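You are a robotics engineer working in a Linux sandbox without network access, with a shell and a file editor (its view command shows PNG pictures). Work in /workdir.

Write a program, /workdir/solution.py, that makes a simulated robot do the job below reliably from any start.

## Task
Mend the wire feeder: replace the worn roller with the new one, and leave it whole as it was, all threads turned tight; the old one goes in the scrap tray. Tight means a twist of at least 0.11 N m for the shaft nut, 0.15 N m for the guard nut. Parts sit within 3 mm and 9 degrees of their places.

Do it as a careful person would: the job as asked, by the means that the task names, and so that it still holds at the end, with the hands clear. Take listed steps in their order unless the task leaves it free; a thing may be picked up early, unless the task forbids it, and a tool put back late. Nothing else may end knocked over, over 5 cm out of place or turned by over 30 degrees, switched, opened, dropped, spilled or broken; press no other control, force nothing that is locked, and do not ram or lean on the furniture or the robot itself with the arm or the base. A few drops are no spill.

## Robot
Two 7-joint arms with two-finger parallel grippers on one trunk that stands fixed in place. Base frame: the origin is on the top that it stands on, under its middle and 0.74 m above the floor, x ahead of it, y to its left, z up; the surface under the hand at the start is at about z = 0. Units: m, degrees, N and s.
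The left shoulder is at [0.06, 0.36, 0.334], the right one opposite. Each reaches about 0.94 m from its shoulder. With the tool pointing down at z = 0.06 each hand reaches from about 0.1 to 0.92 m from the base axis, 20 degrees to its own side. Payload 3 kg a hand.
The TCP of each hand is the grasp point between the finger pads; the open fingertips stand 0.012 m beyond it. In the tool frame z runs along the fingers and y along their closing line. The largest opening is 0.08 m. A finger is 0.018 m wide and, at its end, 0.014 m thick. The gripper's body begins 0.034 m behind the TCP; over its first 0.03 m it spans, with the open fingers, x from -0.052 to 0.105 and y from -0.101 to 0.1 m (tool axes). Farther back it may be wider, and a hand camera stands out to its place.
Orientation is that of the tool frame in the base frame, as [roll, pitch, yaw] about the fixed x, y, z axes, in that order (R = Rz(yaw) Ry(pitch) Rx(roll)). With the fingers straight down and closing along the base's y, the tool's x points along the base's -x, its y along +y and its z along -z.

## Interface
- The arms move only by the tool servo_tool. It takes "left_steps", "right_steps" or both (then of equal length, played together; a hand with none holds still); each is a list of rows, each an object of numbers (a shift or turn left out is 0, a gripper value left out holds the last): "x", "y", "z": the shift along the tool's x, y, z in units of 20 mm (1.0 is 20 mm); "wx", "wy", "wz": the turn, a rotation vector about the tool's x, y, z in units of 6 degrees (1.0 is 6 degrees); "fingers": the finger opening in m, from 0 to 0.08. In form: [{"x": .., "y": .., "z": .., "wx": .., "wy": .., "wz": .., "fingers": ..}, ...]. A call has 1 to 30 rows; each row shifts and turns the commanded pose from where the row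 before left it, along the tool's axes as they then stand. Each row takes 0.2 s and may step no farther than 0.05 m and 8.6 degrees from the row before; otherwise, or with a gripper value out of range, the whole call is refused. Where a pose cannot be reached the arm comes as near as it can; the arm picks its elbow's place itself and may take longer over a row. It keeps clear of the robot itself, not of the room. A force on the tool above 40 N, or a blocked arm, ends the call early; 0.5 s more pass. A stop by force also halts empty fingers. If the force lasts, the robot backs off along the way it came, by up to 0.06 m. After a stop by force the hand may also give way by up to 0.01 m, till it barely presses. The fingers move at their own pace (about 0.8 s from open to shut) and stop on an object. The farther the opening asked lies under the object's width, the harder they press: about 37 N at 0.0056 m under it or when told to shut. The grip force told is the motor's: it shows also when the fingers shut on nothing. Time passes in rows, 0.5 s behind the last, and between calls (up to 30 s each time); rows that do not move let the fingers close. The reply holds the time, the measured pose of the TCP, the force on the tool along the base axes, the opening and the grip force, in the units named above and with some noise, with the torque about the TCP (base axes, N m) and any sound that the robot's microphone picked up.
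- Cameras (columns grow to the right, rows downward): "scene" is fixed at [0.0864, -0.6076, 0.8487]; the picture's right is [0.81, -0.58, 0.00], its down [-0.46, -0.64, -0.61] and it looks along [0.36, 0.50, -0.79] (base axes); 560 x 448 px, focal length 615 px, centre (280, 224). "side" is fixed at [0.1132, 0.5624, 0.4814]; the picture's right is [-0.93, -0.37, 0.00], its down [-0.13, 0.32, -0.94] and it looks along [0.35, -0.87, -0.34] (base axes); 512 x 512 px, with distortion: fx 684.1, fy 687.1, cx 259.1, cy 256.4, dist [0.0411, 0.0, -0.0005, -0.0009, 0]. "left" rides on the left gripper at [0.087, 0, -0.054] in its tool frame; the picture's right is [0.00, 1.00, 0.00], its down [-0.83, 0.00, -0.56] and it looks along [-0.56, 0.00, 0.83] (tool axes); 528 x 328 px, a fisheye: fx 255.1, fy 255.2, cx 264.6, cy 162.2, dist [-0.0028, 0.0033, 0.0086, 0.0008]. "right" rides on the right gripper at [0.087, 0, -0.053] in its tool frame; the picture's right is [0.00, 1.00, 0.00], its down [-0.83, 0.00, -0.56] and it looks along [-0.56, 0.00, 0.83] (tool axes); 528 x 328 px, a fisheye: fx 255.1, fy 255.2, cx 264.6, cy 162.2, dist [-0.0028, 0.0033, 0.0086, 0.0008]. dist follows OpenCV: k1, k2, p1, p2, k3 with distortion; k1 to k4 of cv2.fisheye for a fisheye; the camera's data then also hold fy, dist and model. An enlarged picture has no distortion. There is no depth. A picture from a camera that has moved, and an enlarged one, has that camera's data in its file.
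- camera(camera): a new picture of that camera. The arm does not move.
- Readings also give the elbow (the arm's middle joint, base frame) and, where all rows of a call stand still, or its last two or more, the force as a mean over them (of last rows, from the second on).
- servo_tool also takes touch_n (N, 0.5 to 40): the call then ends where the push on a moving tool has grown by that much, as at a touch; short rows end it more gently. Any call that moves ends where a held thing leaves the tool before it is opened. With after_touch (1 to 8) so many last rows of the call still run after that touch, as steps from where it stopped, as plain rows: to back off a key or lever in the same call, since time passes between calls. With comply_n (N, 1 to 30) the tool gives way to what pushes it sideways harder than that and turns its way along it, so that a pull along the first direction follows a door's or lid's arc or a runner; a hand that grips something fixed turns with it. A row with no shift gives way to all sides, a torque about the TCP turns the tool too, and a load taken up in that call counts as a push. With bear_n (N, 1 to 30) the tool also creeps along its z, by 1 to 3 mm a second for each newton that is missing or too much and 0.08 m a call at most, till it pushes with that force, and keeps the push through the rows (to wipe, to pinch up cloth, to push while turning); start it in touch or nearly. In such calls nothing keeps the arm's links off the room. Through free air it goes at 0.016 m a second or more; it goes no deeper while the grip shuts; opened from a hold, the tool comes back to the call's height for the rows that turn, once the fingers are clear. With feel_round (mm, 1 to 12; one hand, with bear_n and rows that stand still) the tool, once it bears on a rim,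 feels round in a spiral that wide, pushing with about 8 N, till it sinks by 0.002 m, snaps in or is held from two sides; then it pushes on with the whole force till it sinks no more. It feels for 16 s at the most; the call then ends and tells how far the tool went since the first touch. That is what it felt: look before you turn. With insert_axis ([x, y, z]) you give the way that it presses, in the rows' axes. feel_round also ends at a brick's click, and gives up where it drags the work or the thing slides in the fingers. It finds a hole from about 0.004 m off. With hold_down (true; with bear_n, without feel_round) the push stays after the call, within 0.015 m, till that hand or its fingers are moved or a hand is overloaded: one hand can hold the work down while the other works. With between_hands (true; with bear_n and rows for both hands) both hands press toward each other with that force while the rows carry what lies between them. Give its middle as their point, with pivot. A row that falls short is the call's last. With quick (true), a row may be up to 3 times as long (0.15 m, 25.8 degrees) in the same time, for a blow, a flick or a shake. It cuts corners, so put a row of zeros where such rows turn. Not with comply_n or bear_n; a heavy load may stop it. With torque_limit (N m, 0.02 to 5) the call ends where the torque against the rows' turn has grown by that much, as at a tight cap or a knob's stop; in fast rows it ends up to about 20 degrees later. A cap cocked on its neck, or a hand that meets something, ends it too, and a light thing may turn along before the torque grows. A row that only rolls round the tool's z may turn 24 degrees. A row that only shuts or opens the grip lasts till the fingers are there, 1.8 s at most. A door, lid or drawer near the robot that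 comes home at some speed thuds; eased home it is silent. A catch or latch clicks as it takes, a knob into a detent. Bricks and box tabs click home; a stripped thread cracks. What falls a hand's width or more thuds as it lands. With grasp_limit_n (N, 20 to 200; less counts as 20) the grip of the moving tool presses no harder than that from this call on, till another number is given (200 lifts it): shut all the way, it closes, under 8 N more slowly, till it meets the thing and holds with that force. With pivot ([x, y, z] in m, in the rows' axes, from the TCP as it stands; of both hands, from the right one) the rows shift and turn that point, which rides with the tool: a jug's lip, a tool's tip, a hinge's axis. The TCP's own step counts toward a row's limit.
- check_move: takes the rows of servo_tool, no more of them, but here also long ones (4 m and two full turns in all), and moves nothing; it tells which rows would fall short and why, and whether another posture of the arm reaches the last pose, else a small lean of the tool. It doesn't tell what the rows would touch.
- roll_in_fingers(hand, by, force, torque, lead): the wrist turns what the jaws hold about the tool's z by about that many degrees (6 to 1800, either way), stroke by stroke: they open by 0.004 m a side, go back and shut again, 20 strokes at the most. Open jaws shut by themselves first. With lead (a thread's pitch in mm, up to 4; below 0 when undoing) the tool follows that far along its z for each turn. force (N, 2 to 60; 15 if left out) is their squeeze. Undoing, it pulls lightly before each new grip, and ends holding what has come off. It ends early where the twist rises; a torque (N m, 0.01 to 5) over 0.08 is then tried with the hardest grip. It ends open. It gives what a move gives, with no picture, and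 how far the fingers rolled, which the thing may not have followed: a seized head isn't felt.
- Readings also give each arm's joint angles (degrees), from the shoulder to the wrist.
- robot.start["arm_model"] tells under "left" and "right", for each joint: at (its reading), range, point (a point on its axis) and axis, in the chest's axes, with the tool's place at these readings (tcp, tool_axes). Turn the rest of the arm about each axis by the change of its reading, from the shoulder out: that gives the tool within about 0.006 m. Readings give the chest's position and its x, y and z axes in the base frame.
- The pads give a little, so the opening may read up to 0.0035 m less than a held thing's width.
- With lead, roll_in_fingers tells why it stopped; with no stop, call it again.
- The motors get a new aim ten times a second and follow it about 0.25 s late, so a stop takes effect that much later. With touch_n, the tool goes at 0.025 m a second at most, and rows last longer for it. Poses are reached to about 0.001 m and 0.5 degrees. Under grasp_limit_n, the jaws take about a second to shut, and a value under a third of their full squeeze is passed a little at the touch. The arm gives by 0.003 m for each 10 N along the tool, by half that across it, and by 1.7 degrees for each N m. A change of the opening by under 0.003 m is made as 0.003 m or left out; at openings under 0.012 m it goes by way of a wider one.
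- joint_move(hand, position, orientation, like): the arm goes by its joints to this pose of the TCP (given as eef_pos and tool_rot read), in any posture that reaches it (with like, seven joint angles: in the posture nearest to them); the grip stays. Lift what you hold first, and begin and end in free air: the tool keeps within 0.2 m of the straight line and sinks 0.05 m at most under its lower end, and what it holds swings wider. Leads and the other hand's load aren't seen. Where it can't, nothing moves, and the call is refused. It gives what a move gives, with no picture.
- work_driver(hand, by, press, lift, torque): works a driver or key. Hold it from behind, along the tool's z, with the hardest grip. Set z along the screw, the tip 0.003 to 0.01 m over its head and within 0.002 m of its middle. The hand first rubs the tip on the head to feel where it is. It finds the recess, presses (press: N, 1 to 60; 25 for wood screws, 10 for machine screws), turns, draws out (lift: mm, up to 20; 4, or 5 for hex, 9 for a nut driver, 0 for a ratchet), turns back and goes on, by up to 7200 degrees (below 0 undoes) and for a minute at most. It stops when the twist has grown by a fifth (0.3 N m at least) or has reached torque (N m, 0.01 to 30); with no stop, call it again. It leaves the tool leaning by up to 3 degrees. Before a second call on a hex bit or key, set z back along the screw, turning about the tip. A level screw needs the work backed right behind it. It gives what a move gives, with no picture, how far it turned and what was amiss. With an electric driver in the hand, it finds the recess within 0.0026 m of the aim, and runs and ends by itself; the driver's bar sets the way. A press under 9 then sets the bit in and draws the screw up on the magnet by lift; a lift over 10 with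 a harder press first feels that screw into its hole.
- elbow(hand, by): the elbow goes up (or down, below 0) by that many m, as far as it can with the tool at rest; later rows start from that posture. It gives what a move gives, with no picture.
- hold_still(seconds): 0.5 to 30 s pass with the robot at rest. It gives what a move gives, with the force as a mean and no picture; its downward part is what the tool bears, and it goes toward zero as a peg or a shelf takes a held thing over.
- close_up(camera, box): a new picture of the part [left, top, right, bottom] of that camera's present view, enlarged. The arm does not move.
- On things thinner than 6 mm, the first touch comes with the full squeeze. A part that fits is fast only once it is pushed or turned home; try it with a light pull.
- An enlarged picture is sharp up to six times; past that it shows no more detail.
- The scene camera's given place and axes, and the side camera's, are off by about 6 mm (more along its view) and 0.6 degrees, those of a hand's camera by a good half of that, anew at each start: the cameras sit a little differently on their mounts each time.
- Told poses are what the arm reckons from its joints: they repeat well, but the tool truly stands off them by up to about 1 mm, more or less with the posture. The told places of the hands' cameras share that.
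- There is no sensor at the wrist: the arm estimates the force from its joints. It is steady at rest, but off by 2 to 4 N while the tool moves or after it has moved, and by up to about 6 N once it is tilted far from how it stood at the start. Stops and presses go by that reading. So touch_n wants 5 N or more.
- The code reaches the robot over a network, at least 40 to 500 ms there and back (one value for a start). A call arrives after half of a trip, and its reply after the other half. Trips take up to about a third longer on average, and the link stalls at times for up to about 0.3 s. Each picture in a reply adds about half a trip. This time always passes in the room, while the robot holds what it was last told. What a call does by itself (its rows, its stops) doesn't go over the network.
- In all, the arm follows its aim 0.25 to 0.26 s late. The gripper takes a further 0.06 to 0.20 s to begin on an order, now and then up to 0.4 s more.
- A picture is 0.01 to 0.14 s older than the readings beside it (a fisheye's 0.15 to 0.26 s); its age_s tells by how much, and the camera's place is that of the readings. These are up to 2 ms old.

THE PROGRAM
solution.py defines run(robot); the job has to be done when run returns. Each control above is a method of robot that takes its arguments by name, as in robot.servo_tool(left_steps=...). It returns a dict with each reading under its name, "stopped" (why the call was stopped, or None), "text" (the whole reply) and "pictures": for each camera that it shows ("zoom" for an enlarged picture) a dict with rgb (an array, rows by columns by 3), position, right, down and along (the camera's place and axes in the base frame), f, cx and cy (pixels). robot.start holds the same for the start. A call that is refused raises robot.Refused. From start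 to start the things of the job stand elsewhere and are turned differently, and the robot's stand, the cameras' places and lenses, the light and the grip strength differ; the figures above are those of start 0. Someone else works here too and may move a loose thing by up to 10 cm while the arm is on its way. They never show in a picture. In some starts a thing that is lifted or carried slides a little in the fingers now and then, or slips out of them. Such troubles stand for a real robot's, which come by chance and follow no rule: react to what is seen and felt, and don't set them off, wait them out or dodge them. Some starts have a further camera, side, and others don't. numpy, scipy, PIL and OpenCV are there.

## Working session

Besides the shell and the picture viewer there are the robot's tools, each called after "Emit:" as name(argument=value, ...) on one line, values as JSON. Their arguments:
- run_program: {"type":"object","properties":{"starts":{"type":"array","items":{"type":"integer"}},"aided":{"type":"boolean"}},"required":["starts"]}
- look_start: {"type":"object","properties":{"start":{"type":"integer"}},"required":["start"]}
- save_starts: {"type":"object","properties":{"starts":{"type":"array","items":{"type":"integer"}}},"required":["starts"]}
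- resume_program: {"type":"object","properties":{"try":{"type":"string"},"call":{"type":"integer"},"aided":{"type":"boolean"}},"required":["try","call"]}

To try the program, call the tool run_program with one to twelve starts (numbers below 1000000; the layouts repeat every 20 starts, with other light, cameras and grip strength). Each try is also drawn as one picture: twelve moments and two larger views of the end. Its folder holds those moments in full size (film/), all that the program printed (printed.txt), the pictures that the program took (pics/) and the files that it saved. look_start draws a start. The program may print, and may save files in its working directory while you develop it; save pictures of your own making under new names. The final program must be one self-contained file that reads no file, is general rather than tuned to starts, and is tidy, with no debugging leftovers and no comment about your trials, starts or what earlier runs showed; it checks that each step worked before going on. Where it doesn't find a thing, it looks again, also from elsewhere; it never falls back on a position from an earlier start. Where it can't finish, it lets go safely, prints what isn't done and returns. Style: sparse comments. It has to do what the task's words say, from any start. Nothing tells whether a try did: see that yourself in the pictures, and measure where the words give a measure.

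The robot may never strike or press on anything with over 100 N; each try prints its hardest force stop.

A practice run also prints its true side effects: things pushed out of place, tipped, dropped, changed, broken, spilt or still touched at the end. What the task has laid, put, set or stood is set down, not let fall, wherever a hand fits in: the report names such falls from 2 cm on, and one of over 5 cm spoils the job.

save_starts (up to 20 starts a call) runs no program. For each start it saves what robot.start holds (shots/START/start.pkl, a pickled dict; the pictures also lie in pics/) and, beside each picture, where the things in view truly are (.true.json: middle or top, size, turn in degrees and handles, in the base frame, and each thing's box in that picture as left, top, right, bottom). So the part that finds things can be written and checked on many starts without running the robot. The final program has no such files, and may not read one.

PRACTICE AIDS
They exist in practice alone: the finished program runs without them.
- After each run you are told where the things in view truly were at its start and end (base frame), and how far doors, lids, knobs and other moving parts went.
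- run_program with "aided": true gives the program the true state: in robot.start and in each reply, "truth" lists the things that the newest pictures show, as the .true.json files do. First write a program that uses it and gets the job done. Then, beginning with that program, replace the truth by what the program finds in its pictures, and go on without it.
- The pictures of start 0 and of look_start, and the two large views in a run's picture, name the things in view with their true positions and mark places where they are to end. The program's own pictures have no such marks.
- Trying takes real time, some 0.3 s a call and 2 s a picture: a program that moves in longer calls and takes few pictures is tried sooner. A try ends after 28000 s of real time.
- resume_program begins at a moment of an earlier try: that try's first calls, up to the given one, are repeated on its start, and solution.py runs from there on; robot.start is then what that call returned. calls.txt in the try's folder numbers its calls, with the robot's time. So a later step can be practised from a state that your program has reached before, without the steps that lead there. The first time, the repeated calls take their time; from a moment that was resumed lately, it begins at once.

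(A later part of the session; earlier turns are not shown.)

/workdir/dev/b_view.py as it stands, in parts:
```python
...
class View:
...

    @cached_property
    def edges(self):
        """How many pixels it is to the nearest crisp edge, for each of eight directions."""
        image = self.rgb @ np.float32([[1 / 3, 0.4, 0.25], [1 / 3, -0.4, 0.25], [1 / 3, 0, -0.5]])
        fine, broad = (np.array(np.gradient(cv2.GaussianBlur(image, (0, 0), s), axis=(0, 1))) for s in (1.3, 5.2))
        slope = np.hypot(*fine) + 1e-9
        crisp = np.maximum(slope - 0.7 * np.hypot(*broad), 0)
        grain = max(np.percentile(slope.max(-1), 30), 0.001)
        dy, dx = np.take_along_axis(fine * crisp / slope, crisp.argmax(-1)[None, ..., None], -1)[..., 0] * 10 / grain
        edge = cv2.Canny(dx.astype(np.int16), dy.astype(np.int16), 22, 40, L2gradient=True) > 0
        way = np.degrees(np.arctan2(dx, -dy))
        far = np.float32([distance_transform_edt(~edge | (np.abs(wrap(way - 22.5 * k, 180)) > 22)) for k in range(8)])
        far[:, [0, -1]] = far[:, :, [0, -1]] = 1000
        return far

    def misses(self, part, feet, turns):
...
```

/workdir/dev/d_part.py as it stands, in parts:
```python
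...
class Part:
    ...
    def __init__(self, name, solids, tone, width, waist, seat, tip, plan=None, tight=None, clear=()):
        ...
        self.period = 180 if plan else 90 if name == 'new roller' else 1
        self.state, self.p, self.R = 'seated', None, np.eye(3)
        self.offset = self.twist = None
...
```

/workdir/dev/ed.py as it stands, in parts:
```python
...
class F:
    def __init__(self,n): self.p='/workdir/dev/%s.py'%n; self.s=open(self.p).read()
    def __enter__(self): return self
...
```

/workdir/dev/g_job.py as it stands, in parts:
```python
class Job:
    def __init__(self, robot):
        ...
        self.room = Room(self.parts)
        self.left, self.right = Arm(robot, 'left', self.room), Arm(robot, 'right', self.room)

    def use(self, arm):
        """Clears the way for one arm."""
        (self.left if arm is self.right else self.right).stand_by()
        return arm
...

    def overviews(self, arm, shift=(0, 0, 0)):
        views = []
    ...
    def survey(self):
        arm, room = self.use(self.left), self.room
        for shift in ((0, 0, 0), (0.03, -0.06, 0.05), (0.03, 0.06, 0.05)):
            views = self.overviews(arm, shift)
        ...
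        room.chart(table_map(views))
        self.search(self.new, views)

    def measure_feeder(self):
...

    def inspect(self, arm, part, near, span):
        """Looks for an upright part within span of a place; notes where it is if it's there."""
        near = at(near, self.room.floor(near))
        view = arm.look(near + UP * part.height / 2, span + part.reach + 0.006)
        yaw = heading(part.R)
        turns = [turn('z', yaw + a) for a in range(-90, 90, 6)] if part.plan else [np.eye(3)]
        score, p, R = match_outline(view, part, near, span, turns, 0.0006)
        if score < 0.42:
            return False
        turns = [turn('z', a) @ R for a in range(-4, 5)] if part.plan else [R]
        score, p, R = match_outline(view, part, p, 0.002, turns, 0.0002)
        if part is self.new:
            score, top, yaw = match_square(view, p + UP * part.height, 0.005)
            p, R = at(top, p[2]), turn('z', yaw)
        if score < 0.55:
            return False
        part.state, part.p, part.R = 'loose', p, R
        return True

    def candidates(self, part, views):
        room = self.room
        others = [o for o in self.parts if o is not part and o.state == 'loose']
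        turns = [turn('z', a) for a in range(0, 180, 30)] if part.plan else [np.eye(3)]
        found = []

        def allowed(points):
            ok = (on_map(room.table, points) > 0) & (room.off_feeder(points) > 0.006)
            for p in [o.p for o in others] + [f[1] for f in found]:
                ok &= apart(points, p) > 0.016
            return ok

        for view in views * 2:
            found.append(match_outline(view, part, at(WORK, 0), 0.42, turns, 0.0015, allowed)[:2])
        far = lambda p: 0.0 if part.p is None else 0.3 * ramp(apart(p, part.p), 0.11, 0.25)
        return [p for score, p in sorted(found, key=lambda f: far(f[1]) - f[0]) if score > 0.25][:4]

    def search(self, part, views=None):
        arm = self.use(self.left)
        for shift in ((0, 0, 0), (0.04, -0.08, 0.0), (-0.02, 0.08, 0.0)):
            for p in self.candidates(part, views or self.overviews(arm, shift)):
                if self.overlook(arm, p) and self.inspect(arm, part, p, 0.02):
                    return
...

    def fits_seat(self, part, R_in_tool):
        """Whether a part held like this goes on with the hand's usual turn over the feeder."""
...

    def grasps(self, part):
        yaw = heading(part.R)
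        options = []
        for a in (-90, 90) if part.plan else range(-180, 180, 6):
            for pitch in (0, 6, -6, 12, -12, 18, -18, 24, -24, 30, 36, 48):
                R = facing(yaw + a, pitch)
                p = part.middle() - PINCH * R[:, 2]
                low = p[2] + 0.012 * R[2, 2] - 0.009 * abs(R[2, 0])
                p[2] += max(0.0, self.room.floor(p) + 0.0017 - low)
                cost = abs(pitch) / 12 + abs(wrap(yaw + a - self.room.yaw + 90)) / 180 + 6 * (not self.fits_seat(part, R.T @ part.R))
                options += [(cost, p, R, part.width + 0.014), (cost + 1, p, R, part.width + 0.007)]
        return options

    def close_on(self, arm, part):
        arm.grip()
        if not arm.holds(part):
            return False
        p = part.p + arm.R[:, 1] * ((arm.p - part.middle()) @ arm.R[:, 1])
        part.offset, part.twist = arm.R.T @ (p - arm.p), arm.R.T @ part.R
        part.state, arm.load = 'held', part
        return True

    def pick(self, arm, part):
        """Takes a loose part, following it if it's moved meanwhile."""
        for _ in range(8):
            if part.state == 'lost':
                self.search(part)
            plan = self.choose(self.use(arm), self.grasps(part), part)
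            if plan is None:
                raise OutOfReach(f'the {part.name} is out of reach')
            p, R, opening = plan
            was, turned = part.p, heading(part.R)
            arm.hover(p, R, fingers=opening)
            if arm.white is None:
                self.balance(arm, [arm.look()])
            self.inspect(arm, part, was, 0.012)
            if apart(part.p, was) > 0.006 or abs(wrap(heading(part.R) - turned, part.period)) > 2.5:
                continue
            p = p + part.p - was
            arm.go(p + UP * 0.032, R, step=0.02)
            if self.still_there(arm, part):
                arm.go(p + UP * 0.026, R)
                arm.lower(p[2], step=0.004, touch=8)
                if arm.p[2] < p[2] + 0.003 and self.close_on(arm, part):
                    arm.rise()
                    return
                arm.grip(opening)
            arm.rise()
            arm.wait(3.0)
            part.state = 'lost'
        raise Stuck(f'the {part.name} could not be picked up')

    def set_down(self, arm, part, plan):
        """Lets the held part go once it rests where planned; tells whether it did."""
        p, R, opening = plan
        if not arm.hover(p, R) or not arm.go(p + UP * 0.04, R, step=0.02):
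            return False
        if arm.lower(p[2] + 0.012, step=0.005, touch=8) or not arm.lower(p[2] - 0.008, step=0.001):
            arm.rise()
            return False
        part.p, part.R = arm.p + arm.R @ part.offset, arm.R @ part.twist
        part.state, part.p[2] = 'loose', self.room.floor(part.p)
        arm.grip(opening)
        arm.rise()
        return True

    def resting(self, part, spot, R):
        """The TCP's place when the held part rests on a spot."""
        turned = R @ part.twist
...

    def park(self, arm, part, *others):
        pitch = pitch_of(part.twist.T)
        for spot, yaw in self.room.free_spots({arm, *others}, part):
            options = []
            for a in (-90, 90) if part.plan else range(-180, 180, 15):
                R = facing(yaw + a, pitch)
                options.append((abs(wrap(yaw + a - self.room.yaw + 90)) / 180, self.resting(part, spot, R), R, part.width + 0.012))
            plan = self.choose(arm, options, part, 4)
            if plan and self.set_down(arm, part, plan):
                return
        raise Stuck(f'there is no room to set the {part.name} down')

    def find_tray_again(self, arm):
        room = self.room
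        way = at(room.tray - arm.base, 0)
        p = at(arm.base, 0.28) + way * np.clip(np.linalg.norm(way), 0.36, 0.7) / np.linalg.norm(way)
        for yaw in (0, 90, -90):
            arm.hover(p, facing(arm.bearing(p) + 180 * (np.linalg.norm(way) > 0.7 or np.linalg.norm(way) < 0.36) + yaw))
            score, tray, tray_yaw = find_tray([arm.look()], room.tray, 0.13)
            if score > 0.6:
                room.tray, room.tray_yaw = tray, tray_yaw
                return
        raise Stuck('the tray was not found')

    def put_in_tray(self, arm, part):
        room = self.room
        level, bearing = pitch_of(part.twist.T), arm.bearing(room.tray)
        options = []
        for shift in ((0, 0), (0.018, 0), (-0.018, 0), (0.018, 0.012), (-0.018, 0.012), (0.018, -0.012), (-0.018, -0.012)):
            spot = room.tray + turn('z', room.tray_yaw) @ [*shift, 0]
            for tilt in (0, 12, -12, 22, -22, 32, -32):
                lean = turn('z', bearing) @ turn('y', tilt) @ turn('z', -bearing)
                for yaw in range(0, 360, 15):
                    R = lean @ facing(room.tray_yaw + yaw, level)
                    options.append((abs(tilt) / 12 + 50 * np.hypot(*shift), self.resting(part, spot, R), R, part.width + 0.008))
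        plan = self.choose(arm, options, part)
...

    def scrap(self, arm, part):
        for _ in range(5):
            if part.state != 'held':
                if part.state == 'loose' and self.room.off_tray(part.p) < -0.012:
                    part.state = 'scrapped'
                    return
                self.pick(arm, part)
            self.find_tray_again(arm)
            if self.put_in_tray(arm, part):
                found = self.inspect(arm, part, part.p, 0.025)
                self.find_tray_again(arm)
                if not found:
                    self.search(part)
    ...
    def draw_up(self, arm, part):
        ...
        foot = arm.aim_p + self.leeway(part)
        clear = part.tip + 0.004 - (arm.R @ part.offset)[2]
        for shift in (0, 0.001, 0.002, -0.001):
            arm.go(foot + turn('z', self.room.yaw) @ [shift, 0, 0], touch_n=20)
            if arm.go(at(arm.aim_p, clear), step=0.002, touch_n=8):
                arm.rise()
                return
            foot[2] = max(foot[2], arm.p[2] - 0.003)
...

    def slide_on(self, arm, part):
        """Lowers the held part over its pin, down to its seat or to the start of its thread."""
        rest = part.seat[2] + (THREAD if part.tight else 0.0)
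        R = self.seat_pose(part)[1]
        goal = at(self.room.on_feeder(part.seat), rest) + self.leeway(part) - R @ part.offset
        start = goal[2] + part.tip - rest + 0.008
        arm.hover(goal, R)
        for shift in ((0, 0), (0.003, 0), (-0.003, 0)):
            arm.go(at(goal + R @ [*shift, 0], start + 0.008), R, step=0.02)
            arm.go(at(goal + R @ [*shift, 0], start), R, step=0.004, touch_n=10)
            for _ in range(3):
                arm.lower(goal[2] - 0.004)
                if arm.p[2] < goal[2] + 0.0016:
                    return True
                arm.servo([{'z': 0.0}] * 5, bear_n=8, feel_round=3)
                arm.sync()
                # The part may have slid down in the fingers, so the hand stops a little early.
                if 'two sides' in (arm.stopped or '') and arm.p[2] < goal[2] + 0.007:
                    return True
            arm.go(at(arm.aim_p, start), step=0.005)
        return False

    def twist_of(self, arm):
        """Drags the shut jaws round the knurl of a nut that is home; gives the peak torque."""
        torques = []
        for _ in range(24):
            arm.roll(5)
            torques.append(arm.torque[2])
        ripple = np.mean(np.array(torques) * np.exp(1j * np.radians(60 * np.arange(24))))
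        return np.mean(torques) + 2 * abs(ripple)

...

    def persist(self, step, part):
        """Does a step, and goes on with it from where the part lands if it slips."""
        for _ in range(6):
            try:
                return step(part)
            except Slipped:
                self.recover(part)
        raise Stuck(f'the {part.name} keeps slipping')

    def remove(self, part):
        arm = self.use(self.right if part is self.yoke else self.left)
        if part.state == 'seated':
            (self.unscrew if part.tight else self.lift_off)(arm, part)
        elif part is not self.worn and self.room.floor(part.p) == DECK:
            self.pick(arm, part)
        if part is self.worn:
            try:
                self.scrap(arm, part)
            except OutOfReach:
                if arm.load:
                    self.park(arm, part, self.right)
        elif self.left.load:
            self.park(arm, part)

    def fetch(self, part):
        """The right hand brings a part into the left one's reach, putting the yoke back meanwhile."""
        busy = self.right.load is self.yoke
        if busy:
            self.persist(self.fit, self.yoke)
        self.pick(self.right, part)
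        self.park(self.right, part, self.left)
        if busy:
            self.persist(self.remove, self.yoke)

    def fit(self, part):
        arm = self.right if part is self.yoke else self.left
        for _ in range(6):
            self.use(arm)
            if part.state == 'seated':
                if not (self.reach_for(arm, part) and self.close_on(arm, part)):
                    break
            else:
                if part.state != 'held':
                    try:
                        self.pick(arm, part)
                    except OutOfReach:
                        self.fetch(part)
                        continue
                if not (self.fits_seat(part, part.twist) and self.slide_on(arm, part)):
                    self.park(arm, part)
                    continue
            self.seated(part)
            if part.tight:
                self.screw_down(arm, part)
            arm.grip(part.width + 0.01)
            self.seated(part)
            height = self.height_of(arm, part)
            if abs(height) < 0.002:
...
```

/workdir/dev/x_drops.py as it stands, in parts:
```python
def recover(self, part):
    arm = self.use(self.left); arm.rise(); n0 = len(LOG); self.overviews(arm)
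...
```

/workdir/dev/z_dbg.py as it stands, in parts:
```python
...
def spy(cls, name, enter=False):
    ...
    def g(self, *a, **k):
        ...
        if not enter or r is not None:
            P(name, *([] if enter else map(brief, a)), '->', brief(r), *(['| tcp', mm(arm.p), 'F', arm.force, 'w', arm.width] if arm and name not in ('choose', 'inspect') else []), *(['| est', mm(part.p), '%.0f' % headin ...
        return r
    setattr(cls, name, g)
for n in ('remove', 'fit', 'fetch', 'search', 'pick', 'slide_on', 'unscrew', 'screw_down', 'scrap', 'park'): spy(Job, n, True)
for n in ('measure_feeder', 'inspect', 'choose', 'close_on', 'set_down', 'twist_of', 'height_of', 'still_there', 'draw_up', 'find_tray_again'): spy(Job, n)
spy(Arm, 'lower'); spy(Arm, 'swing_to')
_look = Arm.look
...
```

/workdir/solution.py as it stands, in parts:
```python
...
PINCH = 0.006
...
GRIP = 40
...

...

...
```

```bash
cd /workdir; cp -r dev dev_bak1; python3 - <<'E'
import sys; sys.path.insert(0,'/workdir/dev')
from ed import F
with F('a_head') as f:
    f.rep('TRAVEL = 0.17\n','TRAVEL = 0.17\nLOW = 0.024\nLEANS = (-28, 48)\n')
    f.rep('OVERVIEWS =','SHIFTS = ((0, 0, 0), (0.03, -0.06, 0.04), (0.0, 0.07, 0.04))\nOVERVIEWS =')
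    f.fn('pitch_of','''def pitch_of(R):
    return np.degrees(np.arctan2(R[2, 0], -R[2, 2]))


def tilt_of(R):
    return np.degrees(np.arccos(min(abs(R[2, 2]), 1.0) * np.sign(R[2, 2])))''')
with F('b_view') as f:
    a=f.s.index('    @cached_property\n    def edges'); b=f.s.index('        edge = cv2.Canny')
    f.s=f.s[:a]+'''    @cached_property
    def slopes(self):
        """The picture's slopes down and across, without those of soft shadows, in tenths of its grain."""
        image = self.rgb @ np.float32([[1 / 3, 0.4, 0.25], [1 / 3, -0.4, 0.25], [1 / 3, 0, -0.5]])
        fine, broad = (np.array(np.gradient(cv2.GaussianBlur(image, (0, 0), s), axis=(0, 1))) for s in (1.3, 5.2))
        slope = np.hypot(*fine) + 1e-9
        crisp = np.maximum(slope - 0.7 * np.hypot(*broad), 0)
        grain = max(np.percentile(slope.max(-1), 30), 0.001)
        return np.take_along_axis(fine * crisp / slope, crisp.argmax(-1)[None, ..., None], -1)[..., 0] * 10 / grain

    @cached_property
    def edges(self):
        """How many pixels it is to the nearest edge, for each of eight directions."""
        dy, dx = self.slopes
'''+f.s[b:]
with F('c_find') as f:
    f.rep('def blend(','''def grey(rgb):
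    red, blue, _ = tones(rgb)
    return ramp(np.maximum(np.abs(red), -blue), 0.3, 0.15)


def blend(''')
    f.rep('def shadow(','''def change_map(before, after):
    """How thickly new edges lie in each cell of the map."""
    points, total, count = MAP + UP * 0.012, 0.0, 0
    for old, new in zip(before, after):
        fresh = np.hypot(*new.slopes) > 25 + 1.4 * cv2.dilate(np.hypot(*old.slopes), np.ones((5, 5)))
        fresh = cv2.GaussianBlur(np.float32(fresh), (0, 0), 2)
        seen = new.sample(points)[1]
        total, count = total + seen * cv2.remap(fresh, np.float32(new.project(points)), None, cv2.INTER_LINEAR), count + seen
    return cv2.GaussianBlur(total / np.maximum(count, 1) ** 0.7, (0, 0), 1.8)


def shadow(''')
with F('d_part') as f:
    f.rep('''    @cached_property
    def wires''','''    def lay(self, p, R):
        """Notes a loose part's pose; one that's alike at both ends is taken with its upper end as its top."""
        if len(self.solids) == 1 and R[2, 2] < 0:
            p, R = p + R[:, 2] * self.height, R @ turn('x', 180)
        self.state, self.p, self.R = 'loose', p, R

    def stands(self):
        return self.state == 'loose' and self.R[2, 2] > 0.99999 and self.p[2] < 0.005

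    @cached_property
    def wires''')
with F('e_arm') as f:
    f.sub('rows','''    def course(self, start, end, step, rate):
        """Poses along a straight line, turning the way that the wrist has room for."""
        (p0, R0), (p, R) = start, end
        swing = wrap(heading(R) - heading(R0))
        if abs(swing) > 45:
            wrist = self.wrist_sense * (self.wrist_for(p, R) - self.wrist_for(p0, R0))
            swing += 360 * round((wrist + wrap(self.bearing(p) - self.bearing(p0)) - swing) / 360)
        rest = Rotation.from_matrix(R0.T @ turn('z', -swing) @ R).as_rotvec()
        whole = abs(swing) + np.degrees(np.linalg.norm(rest))
        n = int(max(1, np.ceil(np.linalg.norm(p - p0) / step), np.ceil(whole / rate)))
        return [(p0 + (p - p0) * k, turn('z', swing * k) @ R0 @ Rotation.from_rotvec(rest * k).as_matrix())
                for k in np.linspace(0, 1, n + 1)]
''')
    f.rep('class Arm:','''def rows_of(poses):
    rows = []
    for (a, A), (b, B) in zip(poses, poses[1:]):
        shift, spin = A.T @ (b - a) / 0.02, Rotation.from_matrix(A.T @ B).as_rotvec(degrees=True) / 6
        rows.append(dict(zip(('x', 'y', 'z', 'wx', 'wy', 'wz'), map(float, [*shift, *spin]))))
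    return rows


class Arm:''')
    f.rep('for row in self.rows(a, b, 0.15, 40)]','for row in rows_of(self.course(a, b, 0.15, 40))]')
    f.rep('''        """Straight to a pose; tells whether the hand got there."""
        p, R = np.array(p, float), self.aim_R if R is None else R
        rows = self.rows((self.aim_p, self.aim_R), (p, R), step, 8.0)
''','''        end = np.array(p, float), self.aim_R if R is None else R
        return self.follow(self.course((self.aim_p, self.aim_R), end, step, 8.0), fingers, **how)

    def follow(self, poses, fingers=None, **how):
        """Tells whether the hand got to the last of the poses."""
        rows, (p, R) = rows_of(poses), poses[-1]
''')
    f.sub('lower','''    def lower(self, z, step=0.002, touch=5, way=UP):
        """Down to a height or to a touch; tells whether it touched. Only a touch that repeats counts."""
        for _ in range(8):
            was = self.p[2]
            if self.go(self.aim_p + way * (z - self.aim_p[2]) / way[2], step=step, touch_n=touch):
                return False
            if self.p[2] > was - 0.0008:
                break
            step = min(step, 0.002)
        return True
''')
    f.sub('hover','''    def cramped(self, p):
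        return apart(np.linspace(self.p, p, 20)[1:-1], self.base).min() < min(0.3, apart(p, self.base), apart(self.p, self.base))

    def hover(self, p, R, fingers=None):
        """Over a place by way of free air, with the elbow up."""
        z = max(self.room.headroom(self.p, p), 0.32 * self.cramped(p))
        self.rise(z)
        there = self.go(at(p, max(p[2], z)), R, fingers=fingers)
        if not there or abs(self.q[2]) > 35:
            self.rise(z + 0.05)
            there = self.swing_to(at(p, max(p[2], z + 0.05)), R) or there
        return there and (self.aim_p[2] < max(p[2], TRAVEL) + 0.003 or self.go(at(p, max(p[2], TRAVEL)), R))

    def carry(self, p, R):
        """Takes the load over a place, no higher than the things on the way call for."""
        part = self.load
        fine = self.course((self.aim_p, self.aim_R), (at(p, self.aim_p[2]), R), 0.003, 2.0)
        body = np.concatenate([part.wires[0, ::2] * [k, k, 1] for k in (1, 0.66, 0.33)])
        shape = np.r_[hand_shape(part.width), part.offset + body @ part.twist.T]
        points = np.array([q + shape @ S.T for q, S in fine])
        need = (on_map(self.room.airspace(), points) - points[..., 2]).max(1)
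        need[[0, -1]] = np.maximum(need[[0, -1]], (0, p[2] - self.aim_p[2]))
        s = np.linspace(0, apart(p, self.aim_p), len(fine))
        lifts = (need - 1.5 * np.abs(s[:, None] - s)).max(1)
        if self.cramped(p) or self.aim_p[2] + lifts.max() > max(TRAVEL + 0.02, p[2], self.aim_p[2]) + 0.001:
            return self.hover(p, R)
        poses = self.course(fine[0], (self.aim_p + UP * lifts[0], self.aim_R), 0.015, 8.0)
        for k, ((q, S), lift) in enumerate(zip(fine, lifts)):
            if k == len(fine) - 1 or np.linalg.norm(q + UP * lift - poses[-1][0]) > 0.013 or angle(S, poses[-1][1]) > 6:
                poses.append((q + UP * lift, S))
        return self.follow(poses, touch=None) and abs(self.q[2]) < 50 or self.hover(p, R)
'''.replace(', touch=None',''))
    f.sub('stand_by','''    def stand_by(self):
        p, yaw = REST[self.side]
        p, R = np.array(p), facing(yaw)
        if self.load and self.room.off_feeder(self.p) < 0:
            self.carry(at(self.p + 0.14 * (p - self.p) / apart(p, self.p), 0), self.aim_R)
        if np.linalg.norm(self.p - p) > 0.01:
            self.hover(p, R)
''')
with F('f_room') as f:
    f.rep('''    def gap(''','''    def airspace(self):
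        """A map of how low a carried part may pass."""
        unknown = cv2.dilate(self.unknown, np.ones((7, 7)))
        return np.maximum(np.maximum(self.relief(MAP, None, 0.013), unknown), LOW) + 0.008

    def gap(''')
    f.rep("part.state not in ('seated', 'loose')","part.state in ('held', 'lost')")
with F('g_job') as f:
    f.rep("""        self.left, self.right = Arm(robot, 'left', self.room), Arm(robot, 'right', self.room)
""","""        self.left, self.right = Arm(robot, 'left', self.room), Arm(robot, 'right', self.room)
        self.first_views = self.first_shift = None
""")
    f.rep('def overviews(self, arm, shift=(0, 0, 0)):','def overviews(self, arm, shift):')
    f.rep('for shift in ((0, 0, 0), (0.03, -0.06, 0.05), (0.03, 0.06, 0.05)):','for shift in SHIFTS:')
    f.rep('''        self.search(self.new, views)
''','''        self.first_views, self.first_shift = views, shift
        self.search(self.new)
''')
    f.sub('inspect','''    def inspect(self, arm, part, near, span):
        """Looks for a part that stands within span of a place; notes where it is if it's there."""
        near = at(near, self.room.floor(near))
        view = arm.look(near + UP * part.height / 2, span + part.reach + 0.006)
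        yaw = heading(part.R)
        turns = [turn('z', yaw + a) for a in range(-90, 90, 6)] if part.plan else [np.eye(3)]
        score, p, R = match_outline(view, part, near, span, turns, 0.0006)
        if score < 0.42:
            return False
        turns = [turn('z', a) @ R for a in range(-4, 5)] if part.plan else [R]
        score, p, R = match_outline(view, part, p, 0.002, turns, 0.0002)
        if part is self.new:
            score, top, yaw = match_square(view, p + UP * part.height, 0.005)
            p, R = at(top, p[2]), turn('z', yaw)
        if score > 0.55:
            part.lay(p, R)
        return score > 0.55

    def look_round(self, arm, p, radius):
        """Three pictures of a place, from sides as far apart as can be had."""
        room, options, views = self.room, [], []
        prisms = room.prisms(None)
        inward = [at(q - p, 0) / max(apart(q, p), 0.001) for q in (arm.base, room.shaft)]
        for yaw in range(-180, 180, 30):
            R = facing(yaw)
            shifts = [0.04 * R[:, 0], 0 * UP] + [k * way for way in inward for k in (0.06, 0.12)]
            for cost, shift in zip((0, 0.3, 1, 2, 1.1, 2.1), shifts):
                for z in (max(TRAVEL, p[2] + 0.13), 0.24):
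                    tcp = at(p, z) + shift
                    eye = tcp + R @ EYE
                    ahead = R.T @ (p - eye) / np.linalg.norm(p - eye)
                    if ahead @ GAZE < 0.8 or ahead[0] < -0.72 or room.gap(tcp + hand_shape(0.08) @ R.T, prisms) < 0.01:
                        continue
                    sight = p + np.linspace(0.05, 0.5, 14)[:, None] * (eye - p)
                    blocked = room.off_feeder(p) > 0 and room.gap(sight, prisms[:len(FITTINGS)]) < 0.004
                    strain = abs(arm.wrist_for(tcp, R) - arm.wrist_middle)
                    if strain < 150 and 0.24 < apart(tcp, arm.base) < 0.79:
                        options.append((cost + 10 * z + 4 * blocked + strain / 300, eye, tcp, R))
        while options and len(views) < 3:
            options.sort(key=lambda o: o[0] + sum(5 * ramp(apart(o[1], view.p), 0.17, 0.0) for view in views))
            _, _, tcp, R = options.pop(0)
            if arm.reaches((at(tcp, max(tcp[2], arm.p[2])), R)) and arm.hover(tcp, R, fingers=0.08):
                views.append(arm.look(p, radius))
        return views

    def locate(self, part, near, span):
        """Looks for a part that lies any way round within span of a place; notes where it is if it's there."""
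        room = self.room
        near = at(near, room.floor(near) + 0.015)
        views = self.look_round(self.use(self.left), near, span + part.radius + 0.016)
        if len(views) < 2:
            return False
        score, p, R = fit_pose(views, part, near, span, lambda points: room.relief(points, part, -0.0015))
        solid = max(part.opaque, key=np.ptp)
        inside = p + (0.7 * solid + 0.3 * solid.mean(0)) @ R.T
        hue = blend(views, inside[None], grey if part.plan or part is self.new else part.tone).mean()
        if score < np.interp(part.radius, (0.008, 0.012, 0.035), (0.62, 0.55, 0.46)) or hue < 0.35:
            return False
        part.lay(p, R)
        self.classify(part)
        return True

    def classify(self, part):
        """Notes it where a part that was found sits on its pin or stands on the table."""
        room, p, tilt = self.room, part.p, tilt_of(part.R)
        middle, seat = p + part.R[:, 2] * part.height / 2, room.on_feeder(part.seat)
        raised = middle[2] - part.height / 2 - seat[2]
        aligned = not part.plan or abs(wrap(heading(part.R) - room.yaw, 360 if part is self.yoke else 180)) < 6
        if apart(middle, seat) < 0.003 and aligned and tilt < 12 and -0.003 < raised < 0.003 + THREAD * bool(part.tight):
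            self.seated(part)
            part.p[2] += np.clip(raised, 0, THREAD * bool(part.tight))
        elif part is not self.yoke and tilt < 14 and middle[2] - part.height / 2 < room.floor(p) + 0.003 < DECK:
            part.lay(at(middle, room.floor(p)), turn('z', heading(part.R)))
''')
    f.sub('candidates','''    def lookalikes(self, part, views):
        """Places on the table where the views show something of the part's colour and shape."""
        room = self.room
        turns = [turn('z', a) for a in range(0, 180, 30)] if part.plan else [np.eye(3)]
        free = (room.table > 0) & (room.relief(MAP, part, 0.003) < 0.005)
        found = []
        for view in views * 2:
            allowed = lambda points: on_map(free, points) & ~room.hides(view.p, points)
            score, p, _ = match_outline(view, part, at(WORK, 0), 0.42, turns, 0.0015, allowed)
            free &= apart(MAP, p) > 0.02
            found.append((score, p))
        return [p for score, p in sorted(found, key=lambda f: -f[0]) if score > 0.25][:4]

    def newcomers(self, part, views):
        """Places where the views show something that wasn't there at first."""
        room = self.room
        known = (room.relief(MAP, part, 0.008) > 0.01) & (room.off_feeder(MAP) > 0.008)
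        deck = slab(MAP, room.on_feeder(PLATE[0]), np.add(PLATE[1], 0.015), room.yaw) < 0
        change = change_map(self.first_views, views) * np.where(known, 0.3, 1) * ~deck * (room.unknown < 0.03)
        for _ in range(4):
            p = MAP[np.unravel_index(change.argmax(), change.shape)]
            if change.max() > 0.03:
                yield p
            change[apart(MAP, p) < 0.025 + part.radius / 2] = 0

    def places(self, part):
        """Where to look for a lost part, and how far round, the likeliest place first."""
        room, arm, last = self.room, self.left, part.p
        span, deck = 0.018 + part.radius / 3, (room.on_feeder(PLATE[0]), 0.07)
        if last is None:
            yield from ((p, span) for p in self.lookalikes(part, self.first_views))
        else:
            fell_on_feeder = room.off_feeder(last) < 0.01
            yield deck if fell_on_feeder else (last, span + 0.01)
            yield from ((p, span) for p in self.newcomers(part, self.overviews(arm, self.first_shift)))
            yield (last, span + 0.01) if fell_on_feeder else deck
        for shift in SHIFTS[1:]:
            yield from ((p, span) for p in self.lookalikes(part, self.overviews(arm, shift)))
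''')
    f.sub('search','''    def search(self, part):
        part.state = 'lost'
        if not any(self.locate(part, p, span) for p, span in self.places(part)):
            raise Stuck(f'the {part.name} was not found')
''')
    f.sub('overlook','')
    f.sub('fits_seat','''    def fits_seat(self, part, twist):
        """Whether a part held like this goes on with the hand's usual turn over the feeder."""
        R = facing(-90) @ twist
        return R[2, 2] > 0.997 and abs(wrap(heading(R), part.period)) < 3
''')
    f.sub('grasps','''    def grasps(self, part):
        """Grips across the part's axis; those that leave it least askew when it's set down cost least."""
        stands, options = part.stands(), []
        if part.plan:
            headings = (0, 180) if part is self.yoke else (-90, 90)
        else:
            headings = range(-180, 180, 6 if stands else 15)
        for a in headings:
            for pitch in range(-24, 49, 6) if stands or part is self.guard else range(-180, 180, 6):
                R = part.R @ facing(a, pitch)
                lean = 180 - tilt_of(R)
                if lean > 50 or abs(R[2, 1]) > 0.7:
                    continue
                p = part.middle() - PINCH * R[:, 2]
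                p[2] += np.clip(self.room.floor(p) + 0.0017 - (p + hand_shape(part.width) @ R.T)[:, 2].min(), 0, 0.008)
                upright = wrap(pitch, 180) if len(part.solids) == 1 else pitch
                cost = lean / 12 + abs(wrap(heading(R) - self.room.yaw + 90)) / 180 + 4 * abs(R[2, 1])
                if stands:
                    cost += 6 * (not self.fits_seat(part, R.T @ part.R))
                else:
                    cost += abs(upright - np.clip(upright, *LEANS)) / 4 + abs(upright) / (5 if part is self.yoke else 30)
                options += [(cost, p, R, min(part.width + 0.014, 0.08)), (cost + 1, p, R, part.width + 0.007)]
        return options
''')
    f.sub('close_on','''    def close_on(self, arm, part):
        arm.grip()
        if not arm.holds(part):
            return False
        p, R = part.p + arm.R[:, 1] * ((arm.p - part.middle()) @ arm.R[:, 1]), part.R
        if len(part.solids) == 1 and R[:, 2] @ arm.R[:, 2] > 0:
            p, R = p + R[:, 2] * part.height, R @ turn('x', 180)
        part.offset, part.twist = arm.R.T @ (p - arm.p), arm.R.T @ R
        part.state, arm.load = 'held', part
        return True
''')
    f.sub('pick','''    def pick(self, arm, part):
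        """Takes a loose part, following it if it's moved meanwhile; tells whether it was taken."""
        plan = self.choose(self.use(arm), self.grasps(part), part)
        if plan is None:
            raise OutOfReach(f'the {part.name} is out of reach')
        p, R, opening = plan
        arm.hover(p, R, fingers=opening)
        if part.stands():
            was, turned = part.p, heading(part.R)
            if arm.white is None:
                self.balance(arm, [arm.look()])
            self.inspect(arm, part, was, 0.012)
            if apart(part.p, was) > 0.006 or abs(wrap(heading(part.R) - turned, part.period)) > 2.5:
                return False
            p = p + part.p - was
        way = UP - R[:, 1] * R[2, 1]
        arm.go(p + way * 0.038, R, step=0.02)
        if not part.stands() or self.still_there(arm, part):
            arm.lower(p[2], step=0.004, touch=8, way=way)
            if arm.p[2] < p[2] + 0.003 and self.close_on(arm, part):
                if self.room.off_feeder(p) < 0:
                    self.draw_up(arm, part)
                return True
            arm.grip(opening)
        arm.go(p + way * 0.038, R, step=0.02)
        self.search(part)
        return False
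''')
    f.sub('set_down','''    def set_down(self, arm, part, plan):
        """Lets the held part go once it rests where planned; tells whether it did."""
        p, R, opening = plan
        if not arm.carry(p, R) or not arm.go(at(p, min(arm.aim_p[2], p[2] + 0.04)), R, step=0.02):
            return False
        if arm.lower(p[2] + 0.012, step=0.005, touch=8) or not arm.lower(p[2] - 0.008, step=0.001):
            return False
        part.lay(arm.p + arm.R @ part.offset, arm.R @ part.twist)
        arm.grip(opening)
        arm.rise()
        if tilt_of(part.R) < 5 and part is not self.yoke:
            part.lay(at(part.p, self.room.floor(part.p)), turn('z', heading(part.R)))
        else:
            self.search(part)
        return True
''')
    f.sub('park','''    def park(self, arm, part, *others):
        """Sets the held part down on the table, as nearly upright as the hand can lean."""
        upright = pitch_of(part.twist.T)
        spots = self.room.free_spots({arm, *others}, part)
        for pitch in sorted({np.clip(upright, *np.multiply(LEANS, k)) for k in (1, 0.7, 0.4, 0)}, key=lambda a: abs(a - upright)):
            for spot, yaw in spots:
                options = []
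                for a in (-90, 90) if part is self.guard else range(-180, 180, 15):
                    R = facing(yaw + a, pitch)
                    cost = abs(arm.wrist_for(spot, R) - arm.wrist_for(arm.p, arm.R)) / 180
                    options.append((cost, self.resting(part, spot, R), R, min(part.width + 0.012, 0.08)))
                plan = self.choose(arm, options, part, 4)
                if plan and self.set_down(arm, part, plan):
                    return
        raise Stuck(f'there is no room to set the {part.name} down')

    def take(self, part):
        """Gets a loose part into the left hand, with the right one's help where it lies out of reach."""
        for _ in range(8):
            try:
                if part.state != 'loose' or self.pick(self.left, part):
                    return
            except OutOfReach:
                self.fetch(part)
        raise Stuck(f'the {part.name} could not be picked up')

    def stand_up(self, part):
        for _ in range(6):
            if part.state != 'loose' or part.stands():
                return
            self.take(part)
            if part.state == 'held':
                self.park(self.left, part)
        raise Stuck(f'the {part.name} could not be stood up')
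''')
    f.sub('scrap','''    def scrap(self, arm, part):
        for _ in range(8):
            if part.state == 'held' or self.pick(arm, part):
                placed = self.put_in_tray(arm, part)
                if placed and part.stands() and not self.inspect(arm, part, part.p, 0.012):
                    self.search(part)
                self.find_tray_again(arm)
                if placed and self.room.off_tray(part.p) < -0.012:
                    part.state = 'scrapped'
                    return
        raise Stuck(f'the {part.name} does not stay in the tray')
''')
    f.rep('''            if arm.go(at(arm.aim_p, clear), step=0.002, touch_n=8):
                arm.rise()
                return''','''            if arm.go(at(arm.aim_p, max(clear, foot[2] + 0.004)), step=0.002, touch_n=8):
                return''')
    f.rep("clear = part.tip + 0.004 - (arm.R @ part.offset)[2]","clear = part.tip + 0.004 + part.lift(arm.R @ part.twist) - (arm.R @ part.offset)[2]")
    f.sub('slide_on','''    def slide_on(self, arm, part):
        """Lowers the held part over its pin, down to its seat or to the start of its thread."""
        rest = at(self.room.on_feeder(part.seat), part.seat[2] + THREAD * bool(part.tight))
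        R = turn('z', self.room.yaw) @ part.twist.T if part is self.yoke else self.seat_pose(part)[1]
        goal = rest - R @ part.offset
        if not (self.choose(arm, [(0, goal, R, 0.078)], part) if part is self.yoke else self.fits_seat(part, part.twist)):
            return False
        start = goal + UP * (part.tip - rest[2] + 0.008) + self.leeway(part)
        if not arm.carry(start, R):
            return False
        for shift in (0, 0.003, -0.003):
            aside = R[:, 0] * [shift, shift, 0]
            arm.go(start + aside + UP * 0.004, R, step=0.015)
            if part is self.yoke and not arm.lower(start[2] - 0.011):
                arm.go(arm.aim_p - self.leeway(part), touch_n=10)
            for _ in range(3):
                arm.lower(goal[2] - 0.004)
                if arm.p[2] < goal[2] + 0.0016:
                    return True
                arm.servo([{'z': 0.0}] * 5, bear_n=8, feel_round=2 if part is self.yoke else 3, insert_axis=(-R[2]).tolist())
                arm.sync()
                # The part may have slid down in the fingers, so the hand stops a little early.
                if 'two sides' in (arm.stopped or '') and arm.p[2] < goal[2] + 0.007:
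                    return True
            arm.go(at(arm.aim_p, start[2]), step=0.005)
        return False
''')
    f.sub('persist','''    def persist(self, step, part):
        """Does a step, and goes on with it from where the part lands if it slips."""
        for _ in range(8):
            try:
                if part.state == 'lost':
                    self.search(part)
                if part is not self.yoke:
                    self.stand_up(part)
                return step(part)
            except Slipped as slip:
                if slip.args[0] is not part:
                    self.persist(self.remove, slip.args[0])
        raise Stuck(f'the {part.name} keeps slipping')
''')
    f.sub('remove','''    def remove(self, part):
        arm = self.use(self.right if part is self.yoke else self.left)
        for _ in range(5):
            if part.state == 'seated':
                (self.unscrew if part.tight else self.lift_off)(arm, part)
            elif part.state == 'loose' and self.room.off_feeder(part.middle()) < 0:
                self.pick(arm, part)
            else:
                break
        else:
            raise Stuck(f'the {part.name} could not be taken off')
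        if part is self.worn:
            try:
                self.scrap(arm, part)
            except OutOfReach:
                if arm.load:
                    self.park(arm, part, self.right)
        elif self.left.load:
            self.park(arm, part)
''')
    f.sub('fetch','''    def fetch(self, part):
        """The right hand brings a part into the left one's reach, putting the yoke back meanwhile."""
        busy = self.right.load is self.yoke
        if busy:
            self.persist(self.fit, self.yoke)
        try:
            if self.pick(self.right, part):
                self.park(self.right, part, self.left)
        except Slipped:
            self.search(part)
        if busy:
            self.persist(self.remove, self.yoke)
''')
    f.sub('fit','''    def fit(self, part):
        for _ in range(8):
            arm = self.use(self.right if self.right.load is part else self.left)
            if part is not self.yoke:
                self.stand_up(part)
            self.take(part)
            if part.state == 'seated':
                if not (self.reach_for(arm, part) and self.close_on(arm, part)):
                    self.search(part)
                    continue
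            elif not self.slide_on(arm, part):
                self.park(arm, part, self.left)
                continue
            self.seated(part)
            if part.tight:
                self.screw_down(arm, part)
            arm.grip(part.width + 0.01)
            self.seated(part)
            if abs(self.height_of(arm, part)) < 0.002:
                return
            self.search(part)
        raise Stuck(f'the {part.name} does not go on')
''')
with F('f_room') as f:
    f.rep('''    def off_tray(''','''    def hides(self, eye, points):
        """Whether the feeder stands between an eye and the points."""
        crossing = lambda z: points + (eye - points) * (z - points[..., 2:]) / (eye[2] - points[..., 2:])
        spool = [apart(crossing(z), self.on_feeder(SPOOL)) < 0.055 for z in (0.07, 0.091)]
        return (self.off_feeder(crossing(DECK)) < 0) | spool[0] | spool[1]

    def off_tray(''')
E
sed -n '/def look_round/,/return views/p' dev/g_job.py | head -5; bash dev/mk.sh; wc -l solution.py
```

```text
    def look_round(self, arm, p, radius):
        """Three pictures of a place, from sides as far apart as can be had."""
        room, options, views = self.room, [], []
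        prisms = room.prisms(None)
        inward = [at(q - p, 0) / max(apart(q, p), 0.001) for q in (arm.base, room.shaft)]
1453 solution.py
```

```bash
cd /workdir; python3 - <<'E'
import sys; sys.path.insert(0,'/workdir/dev')
from ed import F
with F('a_head') as f:
    f.rep("np.arccos(min(abs(R[2, 2]), 1.0) * np.sign(R[2, 2]))","np.arccos(np.clip(R[2, 2], -1, 1))")
with F('d_part') as f:
    f.rep("        self.state, self.p, self.R = 'seated'","        self.sides = None if not plan else (0, 180) if width > plan[1] else (-90, 90)\n        self.state, self.p, self.R = 'seated'")
with F('e_arm') as f:
    f.rep("self.carry(at(self.p + 0.14 * (p - self.p) / apart(p, self.p), 0), self.aim_R)","self.carry(self.p + 0.14 * at(p - self.p, 0) / apart(p, self.p), self.aim_R)")
with F('g_job') as f:
    f.rep('''        if part.plan:
            headings = (0, 180) if part is self.yoke else (-90, 90)
        else:
            headings = range(-180, 180, 6 if stands else 15)
        for a in headings:
''','''        for a in part.sides or range(-180, 180, 6 if stands else 15):
''')
    f.rep("for a in (-90, 90) if part is self.guard else range(-180, 180, 15):","for a in part.sides or range(-180, 180, 15):")
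    f.rep('''            except Slipped as slip:
                if slip.args[0] is not part:
                    self.persist(self.remove, slip.args[0])
''','''            except Slipped:
                continue
''')
    f.rep('''        elif self.left.load:
            self.park(arm, part)
''','''        elif part is self.yoke:
            arm.stand_by()
        elif arm.load:
            self.park(arm, part)
''')
    f.rep('''        room = self.room
        way = at(room.tray - arm.base, 0)''','''        room = self.room
        self.use(arm)
        way = at(room.tray - arm.base, 0)''')
    f.rep('''                    self.search(part)
                    continue
            elif not self.slide_on''','''                    self.search(part)
                    continue
                arm.lower(arm.p[2] - 0.004, touch=10)
            elif not self.slide_on''')
with F('z_dbg') as f:
    a=f.s.index('def recover'); b=f.s.index('def run')
    f.s=f.s[:a]+'''_cl = Arm.check_load
def check_load(self):
    try: _cl(self)
    except Slipped as e: P('SLIP', e.args[0].name, mm(e.args[0].p)); print('slip', e.args[0].name, 'z%d' % (e.args[0].p[2] * 1e3), end='; '); raise
Arm.check_load = check_load
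_fp = fit_pose
def fit_pose(views, part, near, span, relief):
    s, p, R = r = _fp(views, part, near, span, relief)
    P('fit_pose %d views %.2f' % (len(views), s), mm(p + R[:, 2] * part.height / 2), 't%.0f' % tilt_of(R), tr(part)); return r
_se = Job.search
def search(self, part):
    first = part.p is None; _se(self, part)
    if not first: print('found', part.name, mm(part.p - self.room.shaft).astype(int), 't%.0f' % tilt_of(part.R), end='; ')
Job.search = search
'''+f.s[b:]
    f.rep("'slide_on', 'unscrew', 'screw_down', 'scrap', 'park')","'slide_on', 'unscrew', 'screw_down', 'scrap', 'park', 'locate')")
    f.rep("spy(Arm, 'lower'); spy(Arm, 'swing_to')","spy(Arm, 'lower'); spy(Arm, 'swing_to'); spy(Arm, 'carry')")
    f.rep("'%.0f' % heading(part.R)","'%.0f t%.0f %s' % (heading(part.R), tilt_of(part.R), part.state)")
with F('g_job') as f:
    f.rep("        return np.mean(torques) + 2 * abs(ripple)","        self.felt = np.mean(torques), 2 * abs(ripple)\n        return np.mean(torques) + 2 * abs(ripple)")
with F('z_dbg') as f:
    f.rep("_cl = Arm.check_load","_tw = Job.twist_of\ndef twist_of(self, arm):\n    r = _tw(self, arm); P('felt %.3f %.3f' % self.felt); return r\nJob.twist_of = twist_of\n_cl = Arm.check_load")
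E
cat > dev/y_drop.py <<'E'


# ---- development: injected drops
FUSE = dict(t=None, z=None, part=None, left=4, p=0.3, only=None, rng=None)
_servo = Arm.servo
def servo(self, rows, **how):
    F = FUSE
    if F['rng'] is None: F['rng'] = np.random.default_rng(int(SPY.start['pictures']['scene']['rgb'].sum()) if 'scene' in SPY.start['pictures'] else 0)
    if not self.load:
        if F['part'] == self.side: F['part'] = None
    elif F['part'] != self.side and 'z' in rows[-1] and 'x' in rows[-1]:
        F['part'], F['z'] = self.side, self.p[2]
        ok = F['left'] > 0 and (F['only'] is None or self.load.name in F['only']) and F['rng'].random() < F['p']
        F['t'] = F['rng'].uniform(0.3, 4.5) if ok else None
    if self.load and F['t'] is not None and F['part'] == self.side and 'bear_n' not in how:
        z = self.p[2]
        for k, r in enumerate(rows):
            z += self.R[2] @ [r.get(a, 0) * 0.02 for a in 'xyz']
            if z > F['z'] + 0.012: F['z'] = -1
            if F['z'] < 0: F['t'] -= 0.2
            if F['t'] < 0:
                F['t'] = None; F['left'] -= 1
                rows = [dict(r) for r in rows[:k + 2]]
                rows[k]['fingers'] = min(0.08, self.width + 0.004)
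                self.read(self.robot.servo_tool(**{self.side + '_steps': rows}))
                self.sync(); P('INJECT', self.load.name, mm(self.p)); print('inj', end=' ')
                return _servo(self, [{'fingers': 0.0}], grasp_limit_n=GRIP)
        if F['z'] < 0: F['t'] -= 0.6
    return _servo(self, rows, **how)
Arm.servo = servo
E
bash dev/mk.sh z_dbg
```

```text
(no output)
```

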